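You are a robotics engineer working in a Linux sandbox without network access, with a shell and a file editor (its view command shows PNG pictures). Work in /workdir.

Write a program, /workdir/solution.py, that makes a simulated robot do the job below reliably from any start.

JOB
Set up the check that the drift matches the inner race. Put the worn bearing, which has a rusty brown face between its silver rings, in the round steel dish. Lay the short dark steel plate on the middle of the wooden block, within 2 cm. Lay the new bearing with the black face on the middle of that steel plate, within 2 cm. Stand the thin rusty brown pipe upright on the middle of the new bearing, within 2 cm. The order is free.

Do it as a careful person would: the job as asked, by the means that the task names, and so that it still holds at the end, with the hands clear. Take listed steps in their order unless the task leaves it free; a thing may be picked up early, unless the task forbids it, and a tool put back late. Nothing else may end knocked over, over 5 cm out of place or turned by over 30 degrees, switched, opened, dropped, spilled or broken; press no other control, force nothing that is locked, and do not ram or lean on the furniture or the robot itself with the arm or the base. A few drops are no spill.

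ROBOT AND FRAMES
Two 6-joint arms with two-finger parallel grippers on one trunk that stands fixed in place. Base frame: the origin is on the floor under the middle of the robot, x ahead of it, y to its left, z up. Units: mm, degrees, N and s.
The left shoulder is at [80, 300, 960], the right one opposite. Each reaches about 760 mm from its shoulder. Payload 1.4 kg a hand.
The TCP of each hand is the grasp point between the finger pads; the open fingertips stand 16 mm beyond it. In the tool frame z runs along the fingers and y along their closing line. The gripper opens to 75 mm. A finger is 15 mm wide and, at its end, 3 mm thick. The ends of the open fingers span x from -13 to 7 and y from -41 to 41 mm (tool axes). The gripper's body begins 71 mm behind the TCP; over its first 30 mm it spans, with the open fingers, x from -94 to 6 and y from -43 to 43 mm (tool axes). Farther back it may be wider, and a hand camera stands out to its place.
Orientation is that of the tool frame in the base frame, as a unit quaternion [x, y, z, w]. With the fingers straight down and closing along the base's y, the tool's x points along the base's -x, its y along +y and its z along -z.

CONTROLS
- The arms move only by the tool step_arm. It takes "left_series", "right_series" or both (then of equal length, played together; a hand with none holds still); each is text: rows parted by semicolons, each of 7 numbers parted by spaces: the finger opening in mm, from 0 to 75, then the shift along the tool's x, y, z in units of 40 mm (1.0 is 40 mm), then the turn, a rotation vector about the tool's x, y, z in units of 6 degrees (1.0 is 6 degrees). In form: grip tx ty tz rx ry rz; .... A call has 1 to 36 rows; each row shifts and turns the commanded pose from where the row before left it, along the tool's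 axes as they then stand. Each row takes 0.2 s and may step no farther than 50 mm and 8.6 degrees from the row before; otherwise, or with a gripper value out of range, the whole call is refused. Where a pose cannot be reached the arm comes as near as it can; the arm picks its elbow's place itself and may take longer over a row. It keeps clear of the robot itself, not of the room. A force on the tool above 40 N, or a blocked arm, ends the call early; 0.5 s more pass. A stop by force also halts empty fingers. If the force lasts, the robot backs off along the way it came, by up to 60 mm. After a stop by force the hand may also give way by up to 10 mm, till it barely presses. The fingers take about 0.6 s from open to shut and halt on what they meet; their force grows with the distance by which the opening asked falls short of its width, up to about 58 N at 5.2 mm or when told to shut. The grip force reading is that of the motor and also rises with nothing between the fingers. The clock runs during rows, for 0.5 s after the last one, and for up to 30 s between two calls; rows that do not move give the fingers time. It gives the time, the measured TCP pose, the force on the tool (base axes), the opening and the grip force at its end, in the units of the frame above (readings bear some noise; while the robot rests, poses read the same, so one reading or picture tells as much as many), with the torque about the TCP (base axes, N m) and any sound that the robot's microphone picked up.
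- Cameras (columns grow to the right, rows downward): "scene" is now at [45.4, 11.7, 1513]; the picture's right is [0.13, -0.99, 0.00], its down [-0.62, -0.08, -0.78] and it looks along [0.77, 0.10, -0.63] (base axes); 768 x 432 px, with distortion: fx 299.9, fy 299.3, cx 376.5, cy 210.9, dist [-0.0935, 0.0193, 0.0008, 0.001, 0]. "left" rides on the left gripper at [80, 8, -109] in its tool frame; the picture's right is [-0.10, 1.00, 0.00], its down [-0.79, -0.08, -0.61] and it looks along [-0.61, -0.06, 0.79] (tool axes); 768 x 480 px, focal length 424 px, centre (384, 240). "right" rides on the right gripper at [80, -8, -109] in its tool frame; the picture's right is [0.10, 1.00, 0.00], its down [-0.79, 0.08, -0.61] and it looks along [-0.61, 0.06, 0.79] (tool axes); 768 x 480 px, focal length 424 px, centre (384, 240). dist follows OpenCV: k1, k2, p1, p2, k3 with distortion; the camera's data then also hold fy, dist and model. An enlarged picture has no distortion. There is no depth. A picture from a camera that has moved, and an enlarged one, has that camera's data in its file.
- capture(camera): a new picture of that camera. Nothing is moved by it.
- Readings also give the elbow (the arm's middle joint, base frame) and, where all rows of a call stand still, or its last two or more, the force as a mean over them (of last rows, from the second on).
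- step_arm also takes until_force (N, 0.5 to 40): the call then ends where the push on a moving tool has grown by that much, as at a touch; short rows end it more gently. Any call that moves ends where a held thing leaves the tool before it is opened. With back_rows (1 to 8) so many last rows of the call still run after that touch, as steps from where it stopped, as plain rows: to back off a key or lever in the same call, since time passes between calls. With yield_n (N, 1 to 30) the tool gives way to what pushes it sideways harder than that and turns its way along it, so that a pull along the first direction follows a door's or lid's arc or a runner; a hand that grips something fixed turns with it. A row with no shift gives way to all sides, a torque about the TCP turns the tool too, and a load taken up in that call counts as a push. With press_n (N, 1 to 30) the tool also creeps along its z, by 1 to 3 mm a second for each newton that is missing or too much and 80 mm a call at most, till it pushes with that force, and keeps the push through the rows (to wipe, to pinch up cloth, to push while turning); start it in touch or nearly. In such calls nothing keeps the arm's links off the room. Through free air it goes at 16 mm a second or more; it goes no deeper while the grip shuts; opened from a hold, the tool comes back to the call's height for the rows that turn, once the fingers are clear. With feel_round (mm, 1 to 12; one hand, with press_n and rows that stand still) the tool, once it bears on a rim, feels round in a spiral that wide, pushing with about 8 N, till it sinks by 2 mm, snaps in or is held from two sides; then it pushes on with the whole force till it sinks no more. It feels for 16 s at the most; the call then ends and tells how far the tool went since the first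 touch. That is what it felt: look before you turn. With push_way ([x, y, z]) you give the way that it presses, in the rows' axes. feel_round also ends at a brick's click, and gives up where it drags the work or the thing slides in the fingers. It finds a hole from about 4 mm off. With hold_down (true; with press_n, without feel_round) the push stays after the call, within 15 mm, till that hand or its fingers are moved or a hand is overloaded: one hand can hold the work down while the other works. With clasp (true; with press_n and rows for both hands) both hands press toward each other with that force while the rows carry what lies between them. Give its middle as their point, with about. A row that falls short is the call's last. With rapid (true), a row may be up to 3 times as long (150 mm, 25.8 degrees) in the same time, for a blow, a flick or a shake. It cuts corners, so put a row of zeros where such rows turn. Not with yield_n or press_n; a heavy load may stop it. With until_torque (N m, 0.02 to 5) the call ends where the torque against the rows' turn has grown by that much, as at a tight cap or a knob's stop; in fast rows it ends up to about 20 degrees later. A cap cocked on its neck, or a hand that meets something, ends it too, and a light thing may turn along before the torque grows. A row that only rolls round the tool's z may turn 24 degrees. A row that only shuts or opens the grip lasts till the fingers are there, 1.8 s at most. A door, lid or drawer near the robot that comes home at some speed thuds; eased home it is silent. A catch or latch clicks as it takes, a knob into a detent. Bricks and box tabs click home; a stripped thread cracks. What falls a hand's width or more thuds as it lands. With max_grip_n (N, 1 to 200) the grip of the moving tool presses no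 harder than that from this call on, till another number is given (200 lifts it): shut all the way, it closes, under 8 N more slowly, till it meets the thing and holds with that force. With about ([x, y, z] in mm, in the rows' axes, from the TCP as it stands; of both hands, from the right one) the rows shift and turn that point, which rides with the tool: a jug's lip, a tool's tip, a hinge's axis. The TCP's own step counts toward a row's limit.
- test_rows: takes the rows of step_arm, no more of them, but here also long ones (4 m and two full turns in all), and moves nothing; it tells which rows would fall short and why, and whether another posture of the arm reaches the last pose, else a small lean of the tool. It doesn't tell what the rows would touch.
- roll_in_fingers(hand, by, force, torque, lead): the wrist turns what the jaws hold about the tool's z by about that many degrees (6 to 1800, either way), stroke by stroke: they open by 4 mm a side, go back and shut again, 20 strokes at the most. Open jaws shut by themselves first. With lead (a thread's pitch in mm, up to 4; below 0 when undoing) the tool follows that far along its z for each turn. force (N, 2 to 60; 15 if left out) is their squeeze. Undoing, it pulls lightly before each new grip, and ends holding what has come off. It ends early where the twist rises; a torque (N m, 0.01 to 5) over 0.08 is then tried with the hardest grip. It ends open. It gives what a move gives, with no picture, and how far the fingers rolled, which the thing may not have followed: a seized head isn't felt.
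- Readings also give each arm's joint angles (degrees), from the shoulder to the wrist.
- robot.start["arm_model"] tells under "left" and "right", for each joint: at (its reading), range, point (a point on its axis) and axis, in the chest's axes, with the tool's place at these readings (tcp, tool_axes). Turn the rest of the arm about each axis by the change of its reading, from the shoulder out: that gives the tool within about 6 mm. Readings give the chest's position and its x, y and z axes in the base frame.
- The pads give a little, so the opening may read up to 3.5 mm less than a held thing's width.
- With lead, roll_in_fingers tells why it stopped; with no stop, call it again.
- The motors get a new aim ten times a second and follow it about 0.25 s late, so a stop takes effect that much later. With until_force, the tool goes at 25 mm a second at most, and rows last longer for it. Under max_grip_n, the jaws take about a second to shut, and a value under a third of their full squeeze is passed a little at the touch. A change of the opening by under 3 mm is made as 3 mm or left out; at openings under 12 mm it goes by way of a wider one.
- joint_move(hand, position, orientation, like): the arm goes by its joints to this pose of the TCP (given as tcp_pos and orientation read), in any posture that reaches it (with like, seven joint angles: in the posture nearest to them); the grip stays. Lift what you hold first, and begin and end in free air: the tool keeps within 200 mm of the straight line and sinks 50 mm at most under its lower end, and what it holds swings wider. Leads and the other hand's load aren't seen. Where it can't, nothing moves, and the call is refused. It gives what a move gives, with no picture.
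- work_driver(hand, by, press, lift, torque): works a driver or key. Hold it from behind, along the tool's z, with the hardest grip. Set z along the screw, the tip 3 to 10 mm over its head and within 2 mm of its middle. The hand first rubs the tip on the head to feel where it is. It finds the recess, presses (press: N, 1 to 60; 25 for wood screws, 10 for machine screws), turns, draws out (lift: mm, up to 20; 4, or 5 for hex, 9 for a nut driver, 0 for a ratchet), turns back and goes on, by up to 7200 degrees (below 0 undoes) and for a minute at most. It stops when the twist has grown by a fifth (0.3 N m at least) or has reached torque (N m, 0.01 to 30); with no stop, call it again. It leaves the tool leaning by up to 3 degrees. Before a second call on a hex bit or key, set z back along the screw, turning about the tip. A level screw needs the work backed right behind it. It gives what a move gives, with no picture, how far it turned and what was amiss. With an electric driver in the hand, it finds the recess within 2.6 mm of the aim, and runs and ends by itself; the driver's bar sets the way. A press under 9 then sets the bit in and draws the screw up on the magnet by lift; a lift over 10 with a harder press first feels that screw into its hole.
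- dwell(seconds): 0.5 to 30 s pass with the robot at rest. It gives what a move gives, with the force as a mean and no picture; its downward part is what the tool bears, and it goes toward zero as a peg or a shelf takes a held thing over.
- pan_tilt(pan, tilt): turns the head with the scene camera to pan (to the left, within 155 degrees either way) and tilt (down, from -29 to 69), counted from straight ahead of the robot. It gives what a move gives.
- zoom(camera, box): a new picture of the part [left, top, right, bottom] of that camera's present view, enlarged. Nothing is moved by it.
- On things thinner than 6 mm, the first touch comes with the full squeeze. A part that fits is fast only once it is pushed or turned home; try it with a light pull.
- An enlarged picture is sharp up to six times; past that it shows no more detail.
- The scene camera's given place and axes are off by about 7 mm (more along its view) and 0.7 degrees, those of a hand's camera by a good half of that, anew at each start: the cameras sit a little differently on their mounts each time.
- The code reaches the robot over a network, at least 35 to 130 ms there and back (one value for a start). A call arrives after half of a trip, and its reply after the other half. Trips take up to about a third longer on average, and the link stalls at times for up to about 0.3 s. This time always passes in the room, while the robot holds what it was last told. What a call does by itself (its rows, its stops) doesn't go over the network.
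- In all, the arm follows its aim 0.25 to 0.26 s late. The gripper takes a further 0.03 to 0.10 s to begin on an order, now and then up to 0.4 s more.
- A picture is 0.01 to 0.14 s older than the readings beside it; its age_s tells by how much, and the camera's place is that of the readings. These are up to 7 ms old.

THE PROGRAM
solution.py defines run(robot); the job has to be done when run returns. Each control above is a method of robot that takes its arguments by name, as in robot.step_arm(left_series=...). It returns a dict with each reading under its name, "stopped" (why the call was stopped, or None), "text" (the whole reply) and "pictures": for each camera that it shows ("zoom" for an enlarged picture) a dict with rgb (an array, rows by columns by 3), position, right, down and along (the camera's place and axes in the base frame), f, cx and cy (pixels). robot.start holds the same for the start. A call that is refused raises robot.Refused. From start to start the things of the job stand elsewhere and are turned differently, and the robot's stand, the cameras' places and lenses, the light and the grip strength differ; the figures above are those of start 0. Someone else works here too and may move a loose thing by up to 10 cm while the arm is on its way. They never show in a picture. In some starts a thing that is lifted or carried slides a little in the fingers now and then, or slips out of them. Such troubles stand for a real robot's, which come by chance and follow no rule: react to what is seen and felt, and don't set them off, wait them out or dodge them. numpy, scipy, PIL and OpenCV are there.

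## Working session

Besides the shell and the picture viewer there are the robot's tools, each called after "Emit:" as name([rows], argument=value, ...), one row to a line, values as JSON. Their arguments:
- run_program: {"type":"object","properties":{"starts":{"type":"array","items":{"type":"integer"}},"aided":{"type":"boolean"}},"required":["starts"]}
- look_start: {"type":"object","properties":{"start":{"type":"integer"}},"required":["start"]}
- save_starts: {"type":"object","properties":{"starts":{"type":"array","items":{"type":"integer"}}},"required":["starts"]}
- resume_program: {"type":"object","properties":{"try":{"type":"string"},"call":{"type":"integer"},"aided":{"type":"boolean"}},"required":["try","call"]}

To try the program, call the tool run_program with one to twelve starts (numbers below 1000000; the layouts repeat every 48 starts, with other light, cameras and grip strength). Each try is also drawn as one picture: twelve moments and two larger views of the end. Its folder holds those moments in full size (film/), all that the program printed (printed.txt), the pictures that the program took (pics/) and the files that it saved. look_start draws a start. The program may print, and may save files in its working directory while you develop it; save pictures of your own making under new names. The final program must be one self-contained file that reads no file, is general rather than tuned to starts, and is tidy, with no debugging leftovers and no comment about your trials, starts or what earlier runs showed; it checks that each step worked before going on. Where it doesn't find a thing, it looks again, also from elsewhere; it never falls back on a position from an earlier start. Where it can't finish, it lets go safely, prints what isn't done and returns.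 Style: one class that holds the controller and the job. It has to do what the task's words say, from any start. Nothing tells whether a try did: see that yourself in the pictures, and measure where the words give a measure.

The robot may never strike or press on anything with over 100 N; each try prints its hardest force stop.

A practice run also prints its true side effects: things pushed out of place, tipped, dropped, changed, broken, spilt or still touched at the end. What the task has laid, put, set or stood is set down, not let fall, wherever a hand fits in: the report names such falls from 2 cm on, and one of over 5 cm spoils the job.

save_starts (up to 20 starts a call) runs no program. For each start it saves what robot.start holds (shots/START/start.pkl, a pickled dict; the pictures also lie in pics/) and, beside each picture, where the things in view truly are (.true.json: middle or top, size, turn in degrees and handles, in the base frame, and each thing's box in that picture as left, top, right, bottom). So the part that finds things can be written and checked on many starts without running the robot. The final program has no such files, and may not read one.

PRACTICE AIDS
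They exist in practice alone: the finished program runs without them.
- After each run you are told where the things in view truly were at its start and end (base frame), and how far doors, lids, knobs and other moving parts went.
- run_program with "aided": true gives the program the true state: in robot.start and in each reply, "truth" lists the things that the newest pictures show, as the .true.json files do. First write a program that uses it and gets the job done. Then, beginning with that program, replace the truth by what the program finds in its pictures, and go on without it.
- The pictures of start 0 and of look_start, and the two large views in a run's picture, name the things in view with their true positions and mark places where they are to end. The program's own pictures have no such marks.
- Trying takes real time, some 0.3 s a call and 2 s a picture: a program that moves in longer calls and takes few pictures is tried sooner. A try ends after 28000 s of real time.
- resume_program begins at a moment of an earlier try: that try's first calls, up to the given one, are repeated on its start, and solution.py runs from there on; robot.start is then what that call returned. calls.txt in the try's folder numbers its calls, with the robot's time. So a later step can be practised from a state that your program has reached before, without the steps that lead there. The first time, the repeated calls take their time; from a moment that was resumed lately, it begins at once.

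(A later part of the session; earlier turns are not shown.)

View /workdir/v/a.png

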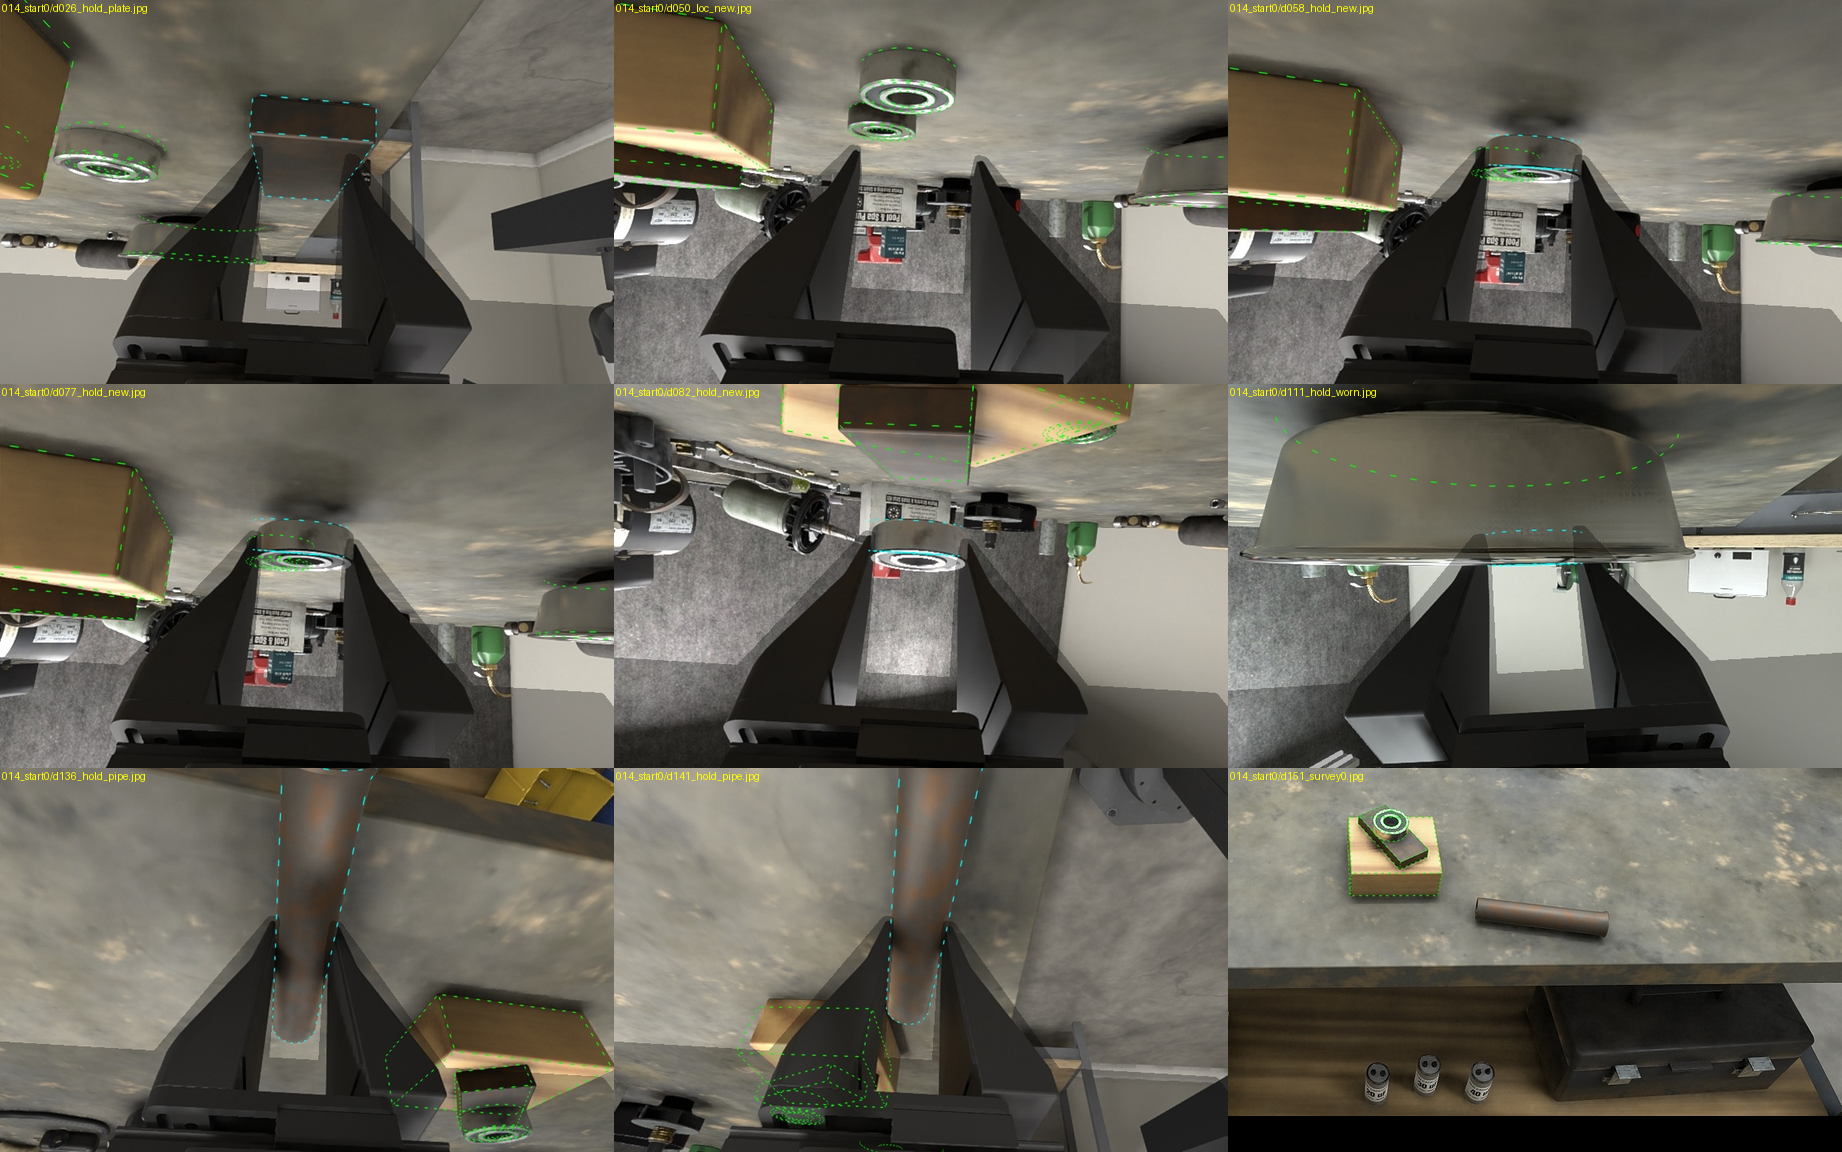

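```bash
cd /workdir && wc -l src/*.py && cat src/a_head.py src/b_vision.py
```

```text
  282 src/a_head.py
  112 src/b_vision.py
   77 src/c_hand.py
   54 src/collect.py
  150 src/d_scene.py
  158 src/e_plan.py
  174 src/f_job.py
   64 src/z_dev.py
 1071 total
"""Drift check: worn bearing into the dish; plate, new bearing and pipe stacked on the block.

Poses are 4x4 matrices in the base frame (mm, degrees). The scene camera maps the bench by
fitting each thing's outline to its pictures; a hand camera then tells where its hand truly is
in that map before anything is touched. After each move the bench is mapped anew.
"""
from functools import cache
from itertools import product
from types import SimpleNamespace

import cv2
import numpy as np
from scipy.spatial.transform import Rotation

HANDS = ("left", "right")
BENCH, BENCH_THICK = 860.0, 40.0  # the bench top's height and thickness
NEAR_SIDE, FAR_SIDE, TILE = 330, 790, 280  # the scene camera's tiles: x range and half width
HEAD_TILT = 48

NAMES = ("block", "dish", "plate", "new", "worn", "pipe")  # what can bear a thing comes before it
BOXES, BEARINGS = ("block", "plate"), ("new", "worn")
ROUND = ("dish", "pipe", *BEARINGS)
GOAL = {"plate": "block", "new": "plate", "worn": "dish", "pipe": "new"}
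# Half sizes along each thing's own axes. The pipe's z points to its flared, struck head.
HALF = {"block": (50, 45, 19), "plate": (42.5, 19, 6), "new": (20, 20, 6), "worn": (20, 20, 6),
        "dish": (74, 74, 21), "pipe": (12, 12, 67.5)}
# The least and the most of each face's redness and brightness beside the bench (logarithms).
COLOURS = {"block": ((-1, 1), (0.2, 2)), "plate": ((0.03, 0.2), (-0.8, 0.2)),
           "pipe": ((0.08, 0.4), (-0.9, 0)), "new": ((-1, -0.04), (-2, 2)),
           "worn": ((0.08, 1), (-2, 2))}
FOUND, CLEAR = 0.33, 0.35  # the least share of its outline at which a thing counts as seen

PARK = np.array([-35.0, -5, 105, 45, 90, 0])  # joints; swung out of the scene camera's view
SHOULDER = np.array([0.0, 1, 0, 0, 0, 0])  # a turn of the shoulder alone lowers the hand
STRAIGHT_ELBOW = 20.0  # near this reading the arm is stretched
PINCH = np.array([0.0, 0, 11])  # where the fingertips hold a thing (tool axes)
PLAY = 6  # how far each open finger stands from the thing that it is to take
# A finger's outer and inner outline, as its hand's camera sees them (tool axes, from its pad).
FINGER_EDGES = (((6, 0, 16), (6, 1.5, 16), (6, 3.2, 8), (6, 5.6, -8), (6, 8, -16), (6, 12.2, -26),
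                 (6, 18.1, -40), (6, 22.9, -52)),
                ((0, 0, 17), (-8, 0, 15.2), (-16, 0, 8), (-30, 0, -19)))


class DriftCheck:
    """The controller of both arms, and the job."""

    def __init__(self, robot):
        self.robot = robot
        self.now = robot.start
        self.arms = [self.read_arm(hand) for hand in HANDS]
        self.things = {}
        self.edge = None
        self.bench_colour = None
        self.scene = None
        self.random = np.random.default_rng(0)

    def note(self, *what):
        pass

    # ---------------------------------------------------------------- geometry

    @staticmethod
    def pose(axes=np.eye(3), place=(0, 0, 0)):
        """Poses from axes (..., 3, 3) and places (..., 3)."""
        axes, place = np.asarray(axes, float), np.asarray(place, float)
        out = np.zeros(np.broadcast_shapes(axes.shape[:-2], place.shape[:-1]) + (4, 4))
        out[..., :3, :3], out[..., :3, 3], out[..., 3, 3] = axes, place, 1
        return out

    @staticmethod
    def turn(order, *angles):
        """Rotation matrices for turns about the moving axes named in order."""
        angles = np.stack(np.broadcast_arrays(*angles), -1)
        turns = Rotation.from_euler(order, angles.reshape(-1, len(order)), degrees=True)
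        return turns.as_matrix().reshape(*angles.shape[:-1], 3, 3)

    @classmethod
    def tool_axes(cls, heading, lean, roll=0):
        """Fingers down, leant toward heading with the camera behind, then rolled."""
        return cls.turn("ZYZ", heading, 180 - np.asarray(lean), roll)

    @classmethod
    def nudged(cls, pose, steps, pivot):
        """A pose after small steps (..., 6): a shift, and a rotation vector about pivot."""
        spin = Rotation.from_rotvec(steps[..., 3:], degrees=True).as_matrix()
        return cls.pose(spin, pivot - spin @ pivot + steps[..., :3]) @ pose

    @staticmethod
    def apply(pose, points):
        """Points (n, 3) carried by poses (..., 4, 4)."""
        return points @ np.swapaxes(pose[..., :3, :3], -1, -2) + pose[..., None, :3, 3]

    @staticmethod
    def grid(*values):
        """Every combination of the values, as one flat array for each."""
        return [a.ravel() for a in np.meshgrid(*[np.asarray(v, float) for v in values])]

    @staticmethod
    def heading(vector):
        return np.degrees(np.arctan2(vector[..., 1], vector[..., 0]))

    def place(self, name):
        return self.things[name][:3, 3]

    def distance(self, name, points):
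        """How far points lie outside a mapped thing (below 0 inside); of the dish, its wall."""
        local = (points - self.place(name)) @ self.things[name][:3, :3]
        radius = np.hypot(local[..., 0], local[..., 1])
        if name in BOXES:
            over = np.abs(local) - HALF[name]
        elif name == "dish":
            over = np.stack([np.abs(radius - 70) - 6, np.abs(local[..., 2]) - HALF[name][2]], -1)
        else:
            over = np.stack([radius, np.abs(local[..., 2])], -1) - HALF[name][1:]
        return np.linalg.norm(np.maximum(over, 0), axis=-1) + np.minimum(over.max(-1), 0)

    @staticmethod
    def hull(name):
        """Points on the outside of a thing, in its own axes."""
        a, b, c = HALF[name]
        if name in BOXES:
            return np.array(list(product(np.linspace(-a, a, 5), (-b, 0, b), (-c, c))))
        return np.array([(a * np.cos(t), b * np.sin(t), z) for t in np.arange(8) * np.pi / 4
                         for z in np.linspace(-c, c, 2 + int(c // 12))])

    @staticmethod
    def hand_points(opening):
        """Points on the outside of the fingers, and of the rest of the hand (tool axes)."""
        fingers = [(x, side * (opening / 2 + y), z)
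                   for z, thick, width in ((16, 3, 15), (6, 4, 23), (-6, 6, 30), (-17, 9, 40),
                                           (-28, 13.5, 50), (-40, 19, 62), (-55, 25, 80),
                                           (-72, 32, 100))
                   for x in np.linspace(6, 6 - width, 2 + width // 20)
                   for y in (0, thick) for side in (-1, 1)]
        body = product((6, -27, -60, -94), (-50, -17, 17, 50), (-71, -100))
        wrist = product((-10, -44, -78), (-30, 30), (-130, -165, -200))
        rod = product((0, 20, 40, 60), (-10, 10), (-113, -125))
        camera = [(x, y, z) for x, z in ((104, -120), (89, -101), (70, -116), (85, -135))
                  for y in (-20, 0, 20)]
        return np.array(fingers), np.array([*body, *wrist, *rod, *camera], float)

    # ---------------------------------------------------------------- kinematics

    def read_arm(self, hand):
        model = self.now["arm_model"][hand]
        real = np.linalg.norm(model["axis"], axis=1) > 0.5
        chest = self.pose(np.transpose(self.now["chest axes"]), self.now["chest position"])
        axes = np.array(model["axis"])[real] @ chest[:3, :3].T
        tool = Rotation.from_matrix(np.transpose(model["tool_axes"])).as_matrix()
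        read = self.pose(Rotation.from_quat(self.now[hand + "_orientation"]).as_matrix(),
                         self.now[hand + "_tcp_pos"])
        return SimpleNamespace(
            hand=hand, real=real, at=np.array(model["at"])[real],
            range=np.array(model["range"])[real], axes=axes / np.linalg.norm(axes, axis=1)[:, None],
            points=self.apply(chest, np.array(model["point"])[real]),
            tool=chest @ self.pose(tool, model["tcp"]),
            mount=np.linalg.inv(read) @ self.view_of(self.now["pictures"][hand]).pose,
            mount_errors=[], twist=np.eye(3), shift=np.zeros(3), opening=75.0, held=None, hold=None)

    def joints(self, arm):
        return np.array(self.now[arm.hand + "_joint angles"])[arm.real]

    def forward(self, arm, joints, with_axes=False):
        """The tool's pose, as the motors would read it, at joints (..., 6)."""
        chain, points, axes = self.pose(), [], []
        for i, (axis, point) in enumerate(zip(arm.axes, arm.points)):
            angle = np.radians(joints[..., i] - arm.at[i])[..., None, None]
            cross = np.cross(np.eye(3), axis)
            spin = np.eye(3) + np.sin(angle) * cross + (1 - np.cos(angle)) * (cross @ cross)
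            chain = chain @ self.pose(spin, point - spin @ point)
            points.append(chain[..., :3, :3] @ point + chain[..., :3, 3])
            axes.append(chain[..., :3, :3] @ axis)
        tool = chain @ arm.tool
        return (tool, np.stack(points, -2), np.stack(axes, -2)) if with_axes else tool

    def true_pose(self, arm, joints=None):
        """The tool's pose in the map, with the error that a camera last measured."""
        tool = self.forward(arm, self.joints(arm) if joints is None else joints)
        return self.pose(tool[..., :3, :3] @ arm.twist, tool[..., :3, 3] + arm.shift)

    def seen_at(self, arm, tool):
        """Take note that the tool truly stands at this pose of the map."""
        read = self.forward(arm, self.joints(arm))
        arm.twist, arm.shift = read[:3, :3].T @ tool[:3, :3], tool[:3, 3] - read[:3, 3]

    def step_toward(self, arm, joints, poses, damping):
        """Steps of joints (n, 6) toward poses of the map, and the miss (mm; 3.5 to a degree)."""
        tool, points, lines = self.forward(arm, joints, with_axes=True)
        swing = Rotation.from_matrix(poses[:, :3, :3] @ (tool[:, :3, :3] @ arm.twist).swapaxes(1, 2))
        miss = np.hstack([poses[:, :3, 3] - arm.shift - tool[:, :3, 3], 200 * swing.as_rotvec()])
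        slope = np.concatenate([np.cross(lines, tool[:, None, :3, 3] - points), 200 * lines], 2)
        normal = slope @ slope.swapaxes(1, 2) + damping ** 2 * np.eye(6)
        return np.degrees(np.linalg.solve(normal, slope @ miss[..., None])[..., 0]), miss

    def inverse(self, arm, poses):
        """Joints for poses (n, 4, 4) of the map, and the degrees to spare (below 0: no reach)."""
        wrists = self.apply(poses, np.array([[-44, 0, -170]]))[:, 0] - arm.shift - arm.points[0]
        joints = np.tile([0.0, 35, 75, 30, 90, 0], (len(poses), 1))
        joints[:, 0] = self.heading(wrists) * arm.axes[0, 2]
        spare = np.full(len(poses), -1.0)
        open_ = np.flatnonzero(np.linalg.norm(wrists, axis=1) < 640)
        for _ in range(20):
            if not len(open_):
                break
            step, miss = self.step_toward(arm, joints[open_], poses[open_], 10)
            joints[open_] += step / np.maximum(1, np.abs(step).max(1, keepdims=True) / 25)
            there = np.linalg.norm(miss, axis=1) < 0.5
            spare[open_[there]], open_ = np.inf, open_[~there]
        limits = np.minimum(joints - arm.range[:, 0], arm.range[:, 1] - joints).min(1)
        return joints, np.min([spare, limits, joints[:, 2] - STRAIGHT_ELBOW], 0)

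    # ---------------------------------------------------------------- moving

    def play(self, arm, rows, **options):
        """Run rows of shifts and turns; raise where the call is stopped."""
        for first in range(0, len(rows), 36):
            text = ";".join(" ".join(f"{v:.4f}" for v in (arm.opening, *row))
                            for row in rows[first:first + 36])
            self.now = self.robot.step_arm(**{arm.hand + "_series": text}, **options)
            if self.now["stopped"]:
                raise RuntimeError(f"the {arm.hand} arm was stopped: {self.now['stopped']}")

    def follow(self, arm, path, pace, **options):
        """Go along a path of joints, easing in and out, at about pace (mm a row)."""
        tools = self.forward(arm, path)
        steps = np.linalg.inv(tools[:-1]) @ tools[1:]
        effort = np.maximum(np.linalg.norm(steps[:, :3, 3], axis=1) / pace,
                            np.degrees(Rotation.from_matrix(steps[:, :3, :3]).magnitude()) / 5)
        effort = np.r_[0, np.cumsum(effort + 1e-9)]
        time = np.linspace(0, 1, 2 + int(1.3 * effort[-1]))
        share = 0.6 * time + 0.2 * (1 - np.cos(np.pi * time))
        path = np.transpose([np.interp(share * effort[-1], effort, joint) for joint in path.T])
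        tools = self.forward(arm, path)
        steps = np.linalg.inv(tools[:-1]) @ tools[1:]
        turns = Rotation.from_matrix(steps[:, :3, :3]).as_rotvec(degrees=True)
        self.play(arm, np.hstack([steps[:, :3, 3] / 40, turns / 6]), **options)

    def move(self, arm, goal, pace=10, **options):
        self.follow(arm, np.linspace(self.joints(arm), goal, 12), pace, **options)

    def raised(self, arm, joints, height):
        """Joints with the hand that much higher, by the shoulder alone."""
        reach = np.linalg.norm((self.forward(arm, joints)[:3, 3] - arm.points[1])[:2])
        return joints - np.degrees(height / reach) * SHOULDER

    def lift(self, arm, height, pace=8):
        self.move(arm, self.raised(arm, self.joints(arm), height), pace)

    def settle(self, arm, pose, within, tries=5):
        """Correct the soft arm until the tool stands at a pose of the map, within (x, y, z)."""
        for _ in range(tries):
            step, miss = self.step_toward(arm, self.joints(arm)[None], pose[None], 60)
            if (np.abs(miss[0]) < (*within, 3.5, 3.5, 3.5)).all():
                break
            self.move(arm, self.joints(arm) + step[0], 6)

    def travel(self, arm, goal, pace=25, leave_out=()):
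        """Go to joints through free air, arching as high as the things on the way need."""
        time = np.linspace(0, 1, 41)[:, None]
        start = self.joints(arm)
        share = np.clip((time - 0.1) / 0.8, 0, 1)
        arch = np.minimum(1, np.minimum(time, 1 - time) / 0.1)
        line = start + (goal - start) * share
        arched = [line - lift * arch * SHOULDER for lift in (0, 1.5, 3, 5, 8, 12, 17, 24)]
        from_ends = np.linalg.norm(self.forward(arm, line)[:, None, :3, 3]
                                   - self.forward(arm, line[[0, -1]])[:, :3, 3], axis=2).min(1)
        for path in arched:
            room = self.room(arm, self.true_pose(arm, path), arm.opening, leave_out, bench=True)
            wanted = np.minimum(25, min(room[0], room[-1]) - 1 + 0.3 * from_ends)
            if (room >= wanted).all():
                break
        self.follow(arm, path, pace)

    def grip(self, arm, opening):
        """Set the fingers and return the gap that they come to."""
        arm.opening = float(opening)
        self.play(arm, np.zeros((2, 6)))
        return self.now[arm.hand + "_finger_gap"]

    def park(self, arm):
        if np.abs(self.joints(arm) - PARK).max() > 8:
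            self.travel(arm, PARK)

    # ---------------------------------------------------------------- pictures

    def view_of(self, picture):
        """A picture with its camera and, per pixel, how clear an edge is there and its direction."""
        axes = np.stack([picture["right"], picture["down"], picture["along"]], 1)
        rgb = np.asarray(picture["rgb"], np.float32)
        tone = np.log(cv2.GaussianBlur(rgb, (0, 0), 0.7) + 25)
        across, down = (cv2.Sobel(tone, -1, *order, scale=1 / 8) for order in ((1, 0), (0, 1)))
        edges = np.dstack([(across ** 2 - down ** 2).mean(2), (2 * across * down).mean(2)])
        strength = np.sqrt((across ** 2 + down ** 2).mean(2))[..., None]
        edges /= (strength + 1e-6) * (strength + 0.035)
        return SimpleNamespace(
            pose=self.pose(Rotation.from_matrix(axes).as_matrix(), picture["position"]), rgb=rgb,
            f=picture["f"], centre=np.array([picture["cx"], picture["cy"]]), edges=edges,
            seen=np.ones(rgb.shape[:2], np.float32), blurred={})

    @staticmethod
    def pixels(view, points):
        """Where points, in the camera's axes, lie in its picture."""
        return view.f * points[..., :2] / np.maximum(points[..., 2:], 1) + view.centre

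    @staticmethod
    def sample(image, pixels):
        """The image's values at pixels (m, n, 2); zero outside it."""
        return cv2.remap(image, pixels.astype(np.float32), None, cv2.INTER_LINEAR)

    @staticmethod
    @cache
    def outline(name):
        """Points on a thing's edges: place, direction, and the normals of the two faces there."""
        rows = []
        x, y, z = np.eye(3)

        def line(start, end, first, second):
            start, way = np.array(start, float), np.subtract(end, start)
            count = 2 + int(np.linalg.norm(way) / 9)
            rows.extend((start + way * (i + 0.5) / count, way / count, first, second)
                        for i in range(count))

        def circle(radius, height, face, wall):
            count = 16 + int(radius / 3)
            for t in np.arange(count) * 2 * np.pi / count:
                out = x * np.cos(t) + y * np.sin(t)
                rows.append((radius * out + height * z, np.cross(z, out) * 2 * np.pi * radius / count,
                             face * z, wall * out))

        if name == "finger":
            for edge in FINGER_EDGES:
                for start, end in zip(edge, edge[1:]):
                    line(start, end, x, -z)
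        elif name == "bench":
            for depth in (0, BENCH_THICK):
                line((0, -240, -depth), (0, 240, -depth), -x, z)
        elif name in BOXES:
            for turn, one, two in product(range(3), (-1, 1), (-1, 1)):
                way, first, second = np.roll(np.eye(3), turn, 0) * [[1], [one], [two]]
                line((first + second - way) * HALF[name], (first + second + way) * HALF[name],
                     first, second)
        elif name == "dish":
            circle(74, 21, 1, 0)
            circle(68, -19, 0, -1)
        elif name == "pipe":
            for side, radius in ((-1, 12), (1, 14)):
                line((0, 12 * side, -67.5), (0, 12 * side, 60), x, x)
                line((0, 12.3 * side, 61), (0, 14 * side, 66.5), x, x)
                circle(radius, 67.5 * side, side, 1)
                circle(8.5, 67.5 * side, side, 0)
        else:
            for radius in (8.6, 11.7, 17.2, 19.8):
                circle(radius, 6, 1, 0)
            circle(20, -6, 0, 1)
        return np.array(rows).transpose(1, 0, 2)

    def match(self, view, name, poses, blur=0):
        """For poses of a thing in the camera's axes: pixels of outline on edges, and in view."""
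        if blur not in view.blurred:
            edges = view.edges * view.seen[..., None]
            edges = cv2.GaussianBlur(edges, (0, 0), blur) * (1 + 0.6 * blur) if blur else edges
            view.blurred[blur] = np.dstack([edges, view.seen]).astype(np.float32)
        eye = -np.einsum("mi,mij->mj", poses[:, :3, 3], poses[:, :3, :3])
        if name in ROUND:
            spin = self.turn("Z", self.heading(eye))
            poses, eye = poses @ self.pose(spin), np.einsum("mi,mij->mj", eye, spin)
        places, ways, *normals = self.outline(name)
        facing = np.maximum(*[eye @ normal.T - (places * normal).sum(1) for normal in normals]) > 0
        poses = poses.astype(np.float32)
        starts, ends = (self.pixels(view, self.apply(poses, (places + side * ways).astype("f")))
                        for side in (-0.5, 0.5))
        found = self.sample(view.blurred[blur], (starts + ends) / 2)
        right, down = np.moveaxis(ends - starts, -1, 0)
        length = np.hypot(right, down) + 1e-6
        along = (found[..., 0] * (down ** 2 - right ** 2) - 2 * found[..., 1] * right * down) / length
        return (along * facing).sum(1), (length * found[..., 2] * facing).sum(1)

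    def clearness(self, view, name, poses, blur=0):
        """The share, about 0 to 0.8, of a thing's outline that shows at poses in the map."""
        on_edges, in_view = self.match(view, name, np.linalg.inv(view.pose) @ poses, blur)
        return on_edges / (in_view + 60)

    def search(self, score, spread, blurs, count=200):
        """The step, of about the given spread, that scores best as the picture is sharpened."""
        spread = np.asarray(spread, float)
        middle, scatter = np.zeros(len(spread)), np.eye(len(spread))
        for blur in np.repeat(blurs, 3):
            tries = self.random.multivariate_normal(middle, scatter, count)
            tries[0] = middle
            merit = score(tries * spread, blur) - 0.002 * (tries ** 2 * (spread > 0)).sum(1)
            best = tries[np.argsort(-merit)[:count // 10]]
            scatter = 0.2 * scatter + 0.8 * (best - middle).T @ (best - middle) / len(best)
            middle = best[:len(best) // 2].mean(0)
        return middle * spread
```

```bash
cd /workdir && cat src/c_hand.py src/d_scene.py
```

```text
    # ---------------------------------------------------------------- the hand cameras

    def hand_view(self, arm):
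        """A picture from the hand, placed by its own fingers, which are then masked out."""
        view = self.view_of(self.robot.capture(camera=arm.hand)["pictures"][arm.hand])
        gap = self.now[arm.hand + "_finger_gap"]
        if not arm.held and len(arm.mount_errors) < 5:
            fingers = [self.pose(np.diag([1, side, 1]), (0, side * gap / 2, 0)) for side in (-1, 1)]

            def score(steps, blur):
                tool = np.linalg.inv(self.pose(place=steps) @ arm.mount)
                on_edges, in_view = np.sum([self.match(view, "finger", tool @ finger, blur)
                                            for finger in fingers], 0)
                return on_edges / in_view

            arm.mount_errors.append(self.search(score, (4, 4, 4), (8, 4, 2, 1, 0)))
        view.mount = self.pose(place=np.median(arm.mount_errors, 0)) @ arm.mount
        view.pose = self.true_pose(arm) @ view.mount
        fingers = self.hand_points(gap)[0]
        for side in (-1, 1):
            self.mask(view, fingers[side * fingers[:, 1] > 0])
        self.mask(view, np.array(list(product((12, -94), (-75, 75), (-58, -72)))))
        return view

    def mask(self, view, points):
        """Leave out the part of a hand's picture that points in the tool's axes cover."""
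        pixels = self.pixels(view, self.apply(np.linalg.inv(view.mount), points))
        corners = cv2.convexHull(np.clip(pixels, -5000, 5000).astype(np.int32))
        cv2.fillConvexPoly(view.seen, corners, 0)
        cv2.polylines(view.seen, [corners], True, 0, 5)
        view.blurred.clear()

    def locate(self, arm, view, target, doubt):
        """Correct the hand's place in the map from its picture; return how clear the target is.

        All things near by are fitted together; the map may be stretched a little about the target."""
        names = [name for name in self.things.keys() - {arm.held}
                 if np.linalg.norm(self.place(name) - view.pose[:3, 3]) < 350 or name == target]
        pivot = self.place(target)

        def score(steps, blur):
            into_camera, total = np.linalg.inv(self.nudged(view.pose, steps[:, :6], pivot)), 0
            for name in names:
                stretch = self.pose(place=steps[:, 6:] * (self.place(name) - pivot))
                on_edges, in_view = self.match(view, name, into_camera @ stretch @ self.things[name],
                                               blur)
                total = total + (1 if name == target else 0.4) * on_edges / (in_view + 150)
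            return total

        spread = (*(doubt * np.array([12, 12, 8, 2.5, 2.5, 2.5])), 0.015, 0.012, 0)
        blurs = (8, 5, 3, 2, 1, 0, 0) if doubt > 0.5 else (4, 2, 1, 0, 0)
        steps = np.array([self.search(score, spread, blurs, 250) for _ in range(3)])
        view.pose = self.nudged(view.pose, steps[np.argmax(score(steps, 0)), :6], pivot)
        self.seen_at(arm, view.pose @ np.linalg.inv(view.mount))
        self.things[target] = self.refine(view, target, self.things[target], 2)
        clear = self.clearness(view, target, self.things[target][None])[0]
        self.note("located", arm, view, target, clear)
        return clear

    def see_hold(self, arm, view):
        """Check that the hand still holds its thing, measure how, and mask it in the picture."""
        self.check_grip(arm)
        into_camera, middle = np.linalg.inv(view.mount), arm.hold[:3, 3]

        def score(steps, blur):
            on_edges, in_view = self.match(view, arm.held,
                                           into_camera @ self.nudged(arm.hold, steps, middle), blur)
            return on_edges / (in_view + 100)

        steps = np.array([self.search(score, (4, 1, 3, 1.5, 5, 1.5), (5, 3, 1.5, 0, 0))
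                          for _ in range(3)])
        clear = score(steps, 0)
        self.note("hold", arm, view, steps[np.argmax(clear)], clear.max())
        if clear.max() > 0.25:
            arm.hold = self.nudged(arm.hold, steps[np.argmax(clear)], middle)
        self.mask(view, self.apply(arm.hold, self.hull(arm.held) * 1.05))

    # ---------------------------------------------------------------- the scene camera

    def aim_head(self, pan):
        self.now = self.robot.pan_tilt(pan=pan, tilt=HEAD_TILT)
        self.scene = self.robot.capture(camera="scene")["pictures"]["scene"]

    def scene_view(self, middle, half):
        """An enlarged picture of the box with that middle and those half sizes."""
        camera = self.scene
        corners = middle + np.array(list(product((-1, 1), repeat=3))) * half - camera["position"]
        lens = np.array([[camera["f"], 0, camera["cx"]], [0, camera["fy"], camera["cy"]], [0, 0, 1]])
        local = corners @ np.transpose([camera["right"], camera["down"], camera["along"]])
        pixels = cv2.projectPoints(local, np.zeros(3), np.zeros(3), lens,
                                   np.array(camera["dist"], float))[0][:, 0]
        pixels = np.clip(pixels, 0, camera["rgb"].shape[1::-1])
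        box = [*np.floor(pixels.min(0)), *np.ceil(pixels.max(0))]
        reply = self.robot.zoom(camera="scene", box=[int(side) for side in box])
        view = self.view_of(reply["pictures"]["zoom"])
        view.middle, view.bench = middle[1], self.bench_colour
        return view

    def resting(self, name, x, y, yaw, upright=False, floor=None):
        """Poses of a thing at rest there, on the bench or on the things that can bear it."""
        x, y, yaw = np.broadcast_arrays(x, y, yaw)
        if floor is None:
            floor = np.full(x.shape, BENCH)
            for other in NAMES[:NAMES.index(name)]:
                if other in self.things and {name, other} != set(BEARINGS):
                    level = self.place(other)[2]
                    points = np.stack([x, y, np.full(x.shape, level)], -1)
                    if other == "dish":
                        over = np.linalg.norm(points - self.place(other), axis=-1) < 70
                    else:
                        over = self.distance(other, points) < 0
                    top = BENCH + 2 if other == "dish" else level + HALF[other][2]
                    floor = np.where(over, np.maximum(floor, top), floor)
        lying = name == "pipe" and not upright
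        height = np.broadcast_to(floor + HALF[name][0 if lying else 2], x.shape)
        return self.pose(self.turn("ZY", yaw, 90 * lying), np.stack([x, y, height], -1))

    def at_rest(self, name, pose):
        """The resting pose that a thing comes to from about this one."""
        upright = name != "pipe" or abs(pose[2, 2]) > 0.7
        return self.resting(name, *pose[:2, 3], self.heading(pose[:3, 0 if upright else 2]), upright)

    def colour(self, view, name, poses):
        """How red and how bright a thing's face is at these poses, beside the bench."""
        if name in BOXES:
            face = np.array(list(product((-0.7, -0.25, 0.25, 0.7), (-0.6, 0.6), (1,)))) * HALF[name]
        elif name == "pipe":
            face = np.outer(np.linspace(-55, 55, 13), (0, 0, 1))
        else:
            face = np.array([(14.5 * np.cos(t), 14.5 * np.sin(t), 6) for t in np.arange(24) / 3.82])
        pixels = self.pixels(view, self.apply(np.linalg.inv(view.pose) @ poses, face))
        red, green, _ = np.log((self.sample(view.rgb, pixels) + 5) / view.bench).T
        return np.median(red - green, 0), np.median(green, 0)

    def merit(self, view, name, poses, blur):
        """How well poses of a thing fit a picture: by its outline and by its colour."""
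        merit = self.clearness(view, name, poses, blur)
        if name in COLOURS:
            for value, (low, high) in zip(self.colour(view, name, poses), COLOURS[name]):
                merit = merit - np.clip(3 * np.maximum(low - value, value - high), 0, 0.3)
        return merit

    def refine(self, view, name, pose, doubt=5):
        """The resting pose near this one whose outline fits a picture best."""
        def score(steps, blur):
            return self.clearness(view, name, self.nudged(pose, steps, pose[:3, 3]), blur)

        long = name in BOXES or pose[2, 2] < 0.5
        step = self.search(score, (doubt, doubt, 0, 0, 0, doubt * long), (3, 1.5, 0), 100)
        return self.nudged(pose, step, pose[:3, 3])

    def judge(self, view, name, pose):
        """The merit of a refined pose (0 where mapped things are in its way), and that pose."""
        pose = self.refine(view, name, pose)
        sight = view.pose[:3, 3] - pose[:3, 3]
        sight = np.outer(np.arange(25, 90, 5), sight / np.linalg.norm(sight)) + pose[:3, 3]
        body = np.vstack([self.apply(pose, self.hull(name)), pose[:3, 3]])
        for other in self.things.keys() - {name}:
            hidden = other == "block" and self.distance(other, sight).min() < -3
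            if hidden or self.distance(other, body).min() < -4:
                return 0, pose
        return self.merit(view, name, pose[None], 0)[0], pose

    def hunt(self, view, name):
        """The likeliest poses of a thing in a picture of the bench, each with its merit."""
        yaws = {"block": range(0, 180, 15), "plate": range(0, 180, 12), "pipe": range(0, 180, 9)}
        step = 4 if name in BEARINGS else 7
        x, y = self.grid(np.arange(self.edge + 8, min(FAR_SIDE, self.edge + 330), step),
                         view.middle + np.arange(-TILE + 20, TILE - 20, step))
        sets = [self.resting(name, x, y, yaw) for yaw in yaws.get(name, (0,))]
        if name == "pipe":
            sets.append(self.resting(name, x, y, 0, upright=True))
        merits = np.concatenate([self.merit(view, name, poses, 3) for poses in sets])
        poses, found = np.concatenate(sets), []
        for _ in range(5):
            best = poses[np.argmax(merits)]
            merits[np.linalg.norm(poses[:, :3, 3] - best[:3, 3], axis=1) < 18] = -1
            found.append(self.judge(view, name, best))
        return found

    def find_edge(self, tiles):
        """Find where the bench begins, and its colour."""
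        places = np.arange(NEAR_SIDE, FAR_SIDE - 150, 1.0)
        merit = sum(self.clearness(view, "bench", self.pose(place=np.outer(places, (1, 0, 0))
                                                            + (0, view.middle, BENCH)), 1)
                    for view in tiles)
        self.edge = places[np.argmax(merit)]
        self.bench_colour = np.mean([self.bench_in(view) for view in tiles], 0)
        for view in tiles:
            view.bench = self.bench_colour

    def bench_in(self, view):
        """The bench's colour in a picture."""
        points = np.transpose(self.grid(self.edge + np.arange(20, 220, 10),
                                        view.middle + np.arange(-240, 240, 10), [BENCH]))
        pixels = self.pixels(view, self.apply(np.linalg.inv(view.pose), points))[None]
        return np.median(self.sample(view.rgb, pixels)[self.sample(view.seen, pixels) > 0.9], 0) + 5

    def find(self, views, name, last):
        """Put a thing on the map if these pictures show it; last is where it was seen before."""
        found = [pair for view in views for pair in self.hunt(view, name)]
        if last is not None:
            again = [self.judge(view, name, self.at_rest(name, last)) for view in views]
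            found += [(merit + 0.04, pose) for merit, pose in again]
        merit, pose = max(found, key=lambda pair: pair[0])
        pose = self.at_rest(name, pose)
        if name == "pipe":
            close = self.scene_view(pose[:3, 3], np.abs(pose[:3, 2]) * 55 + 35)
            ends = [pose] if pose[2, 2] > 0.5 else [pose, pose @ self.pose(self.turn("X", 180))]
            merit, pose = max((self.judge(close, name, end) for end in ends), key=lambda pair: pair[0])
        self.note("found", name, merit, pose)
        if merit > FOUND:
            self.things[name] = self.at_rest(name, pose)

    def survey(self):
        """Map the bench anew; look from elsewhere for what the scene camera doesn't show."""
        for arm in self.arms:
            self.park(arm)
        before, self.things = self.things, {}
        tiles = [self.scene_view(np.array([(NEAR_SIDE + FAR_SIDE) / 2, y, BENCH]),
                                 ((FAR_SIDE - NEAR_SIDE) / 2, TILE, 0)) for y in (-200, 240)]
        if self.edge is None:
            self.find_edge(tiles)
        for name in NAMES:
            self.find(tiles, name, before.get(name))
        self.note("survey", tiles)
```

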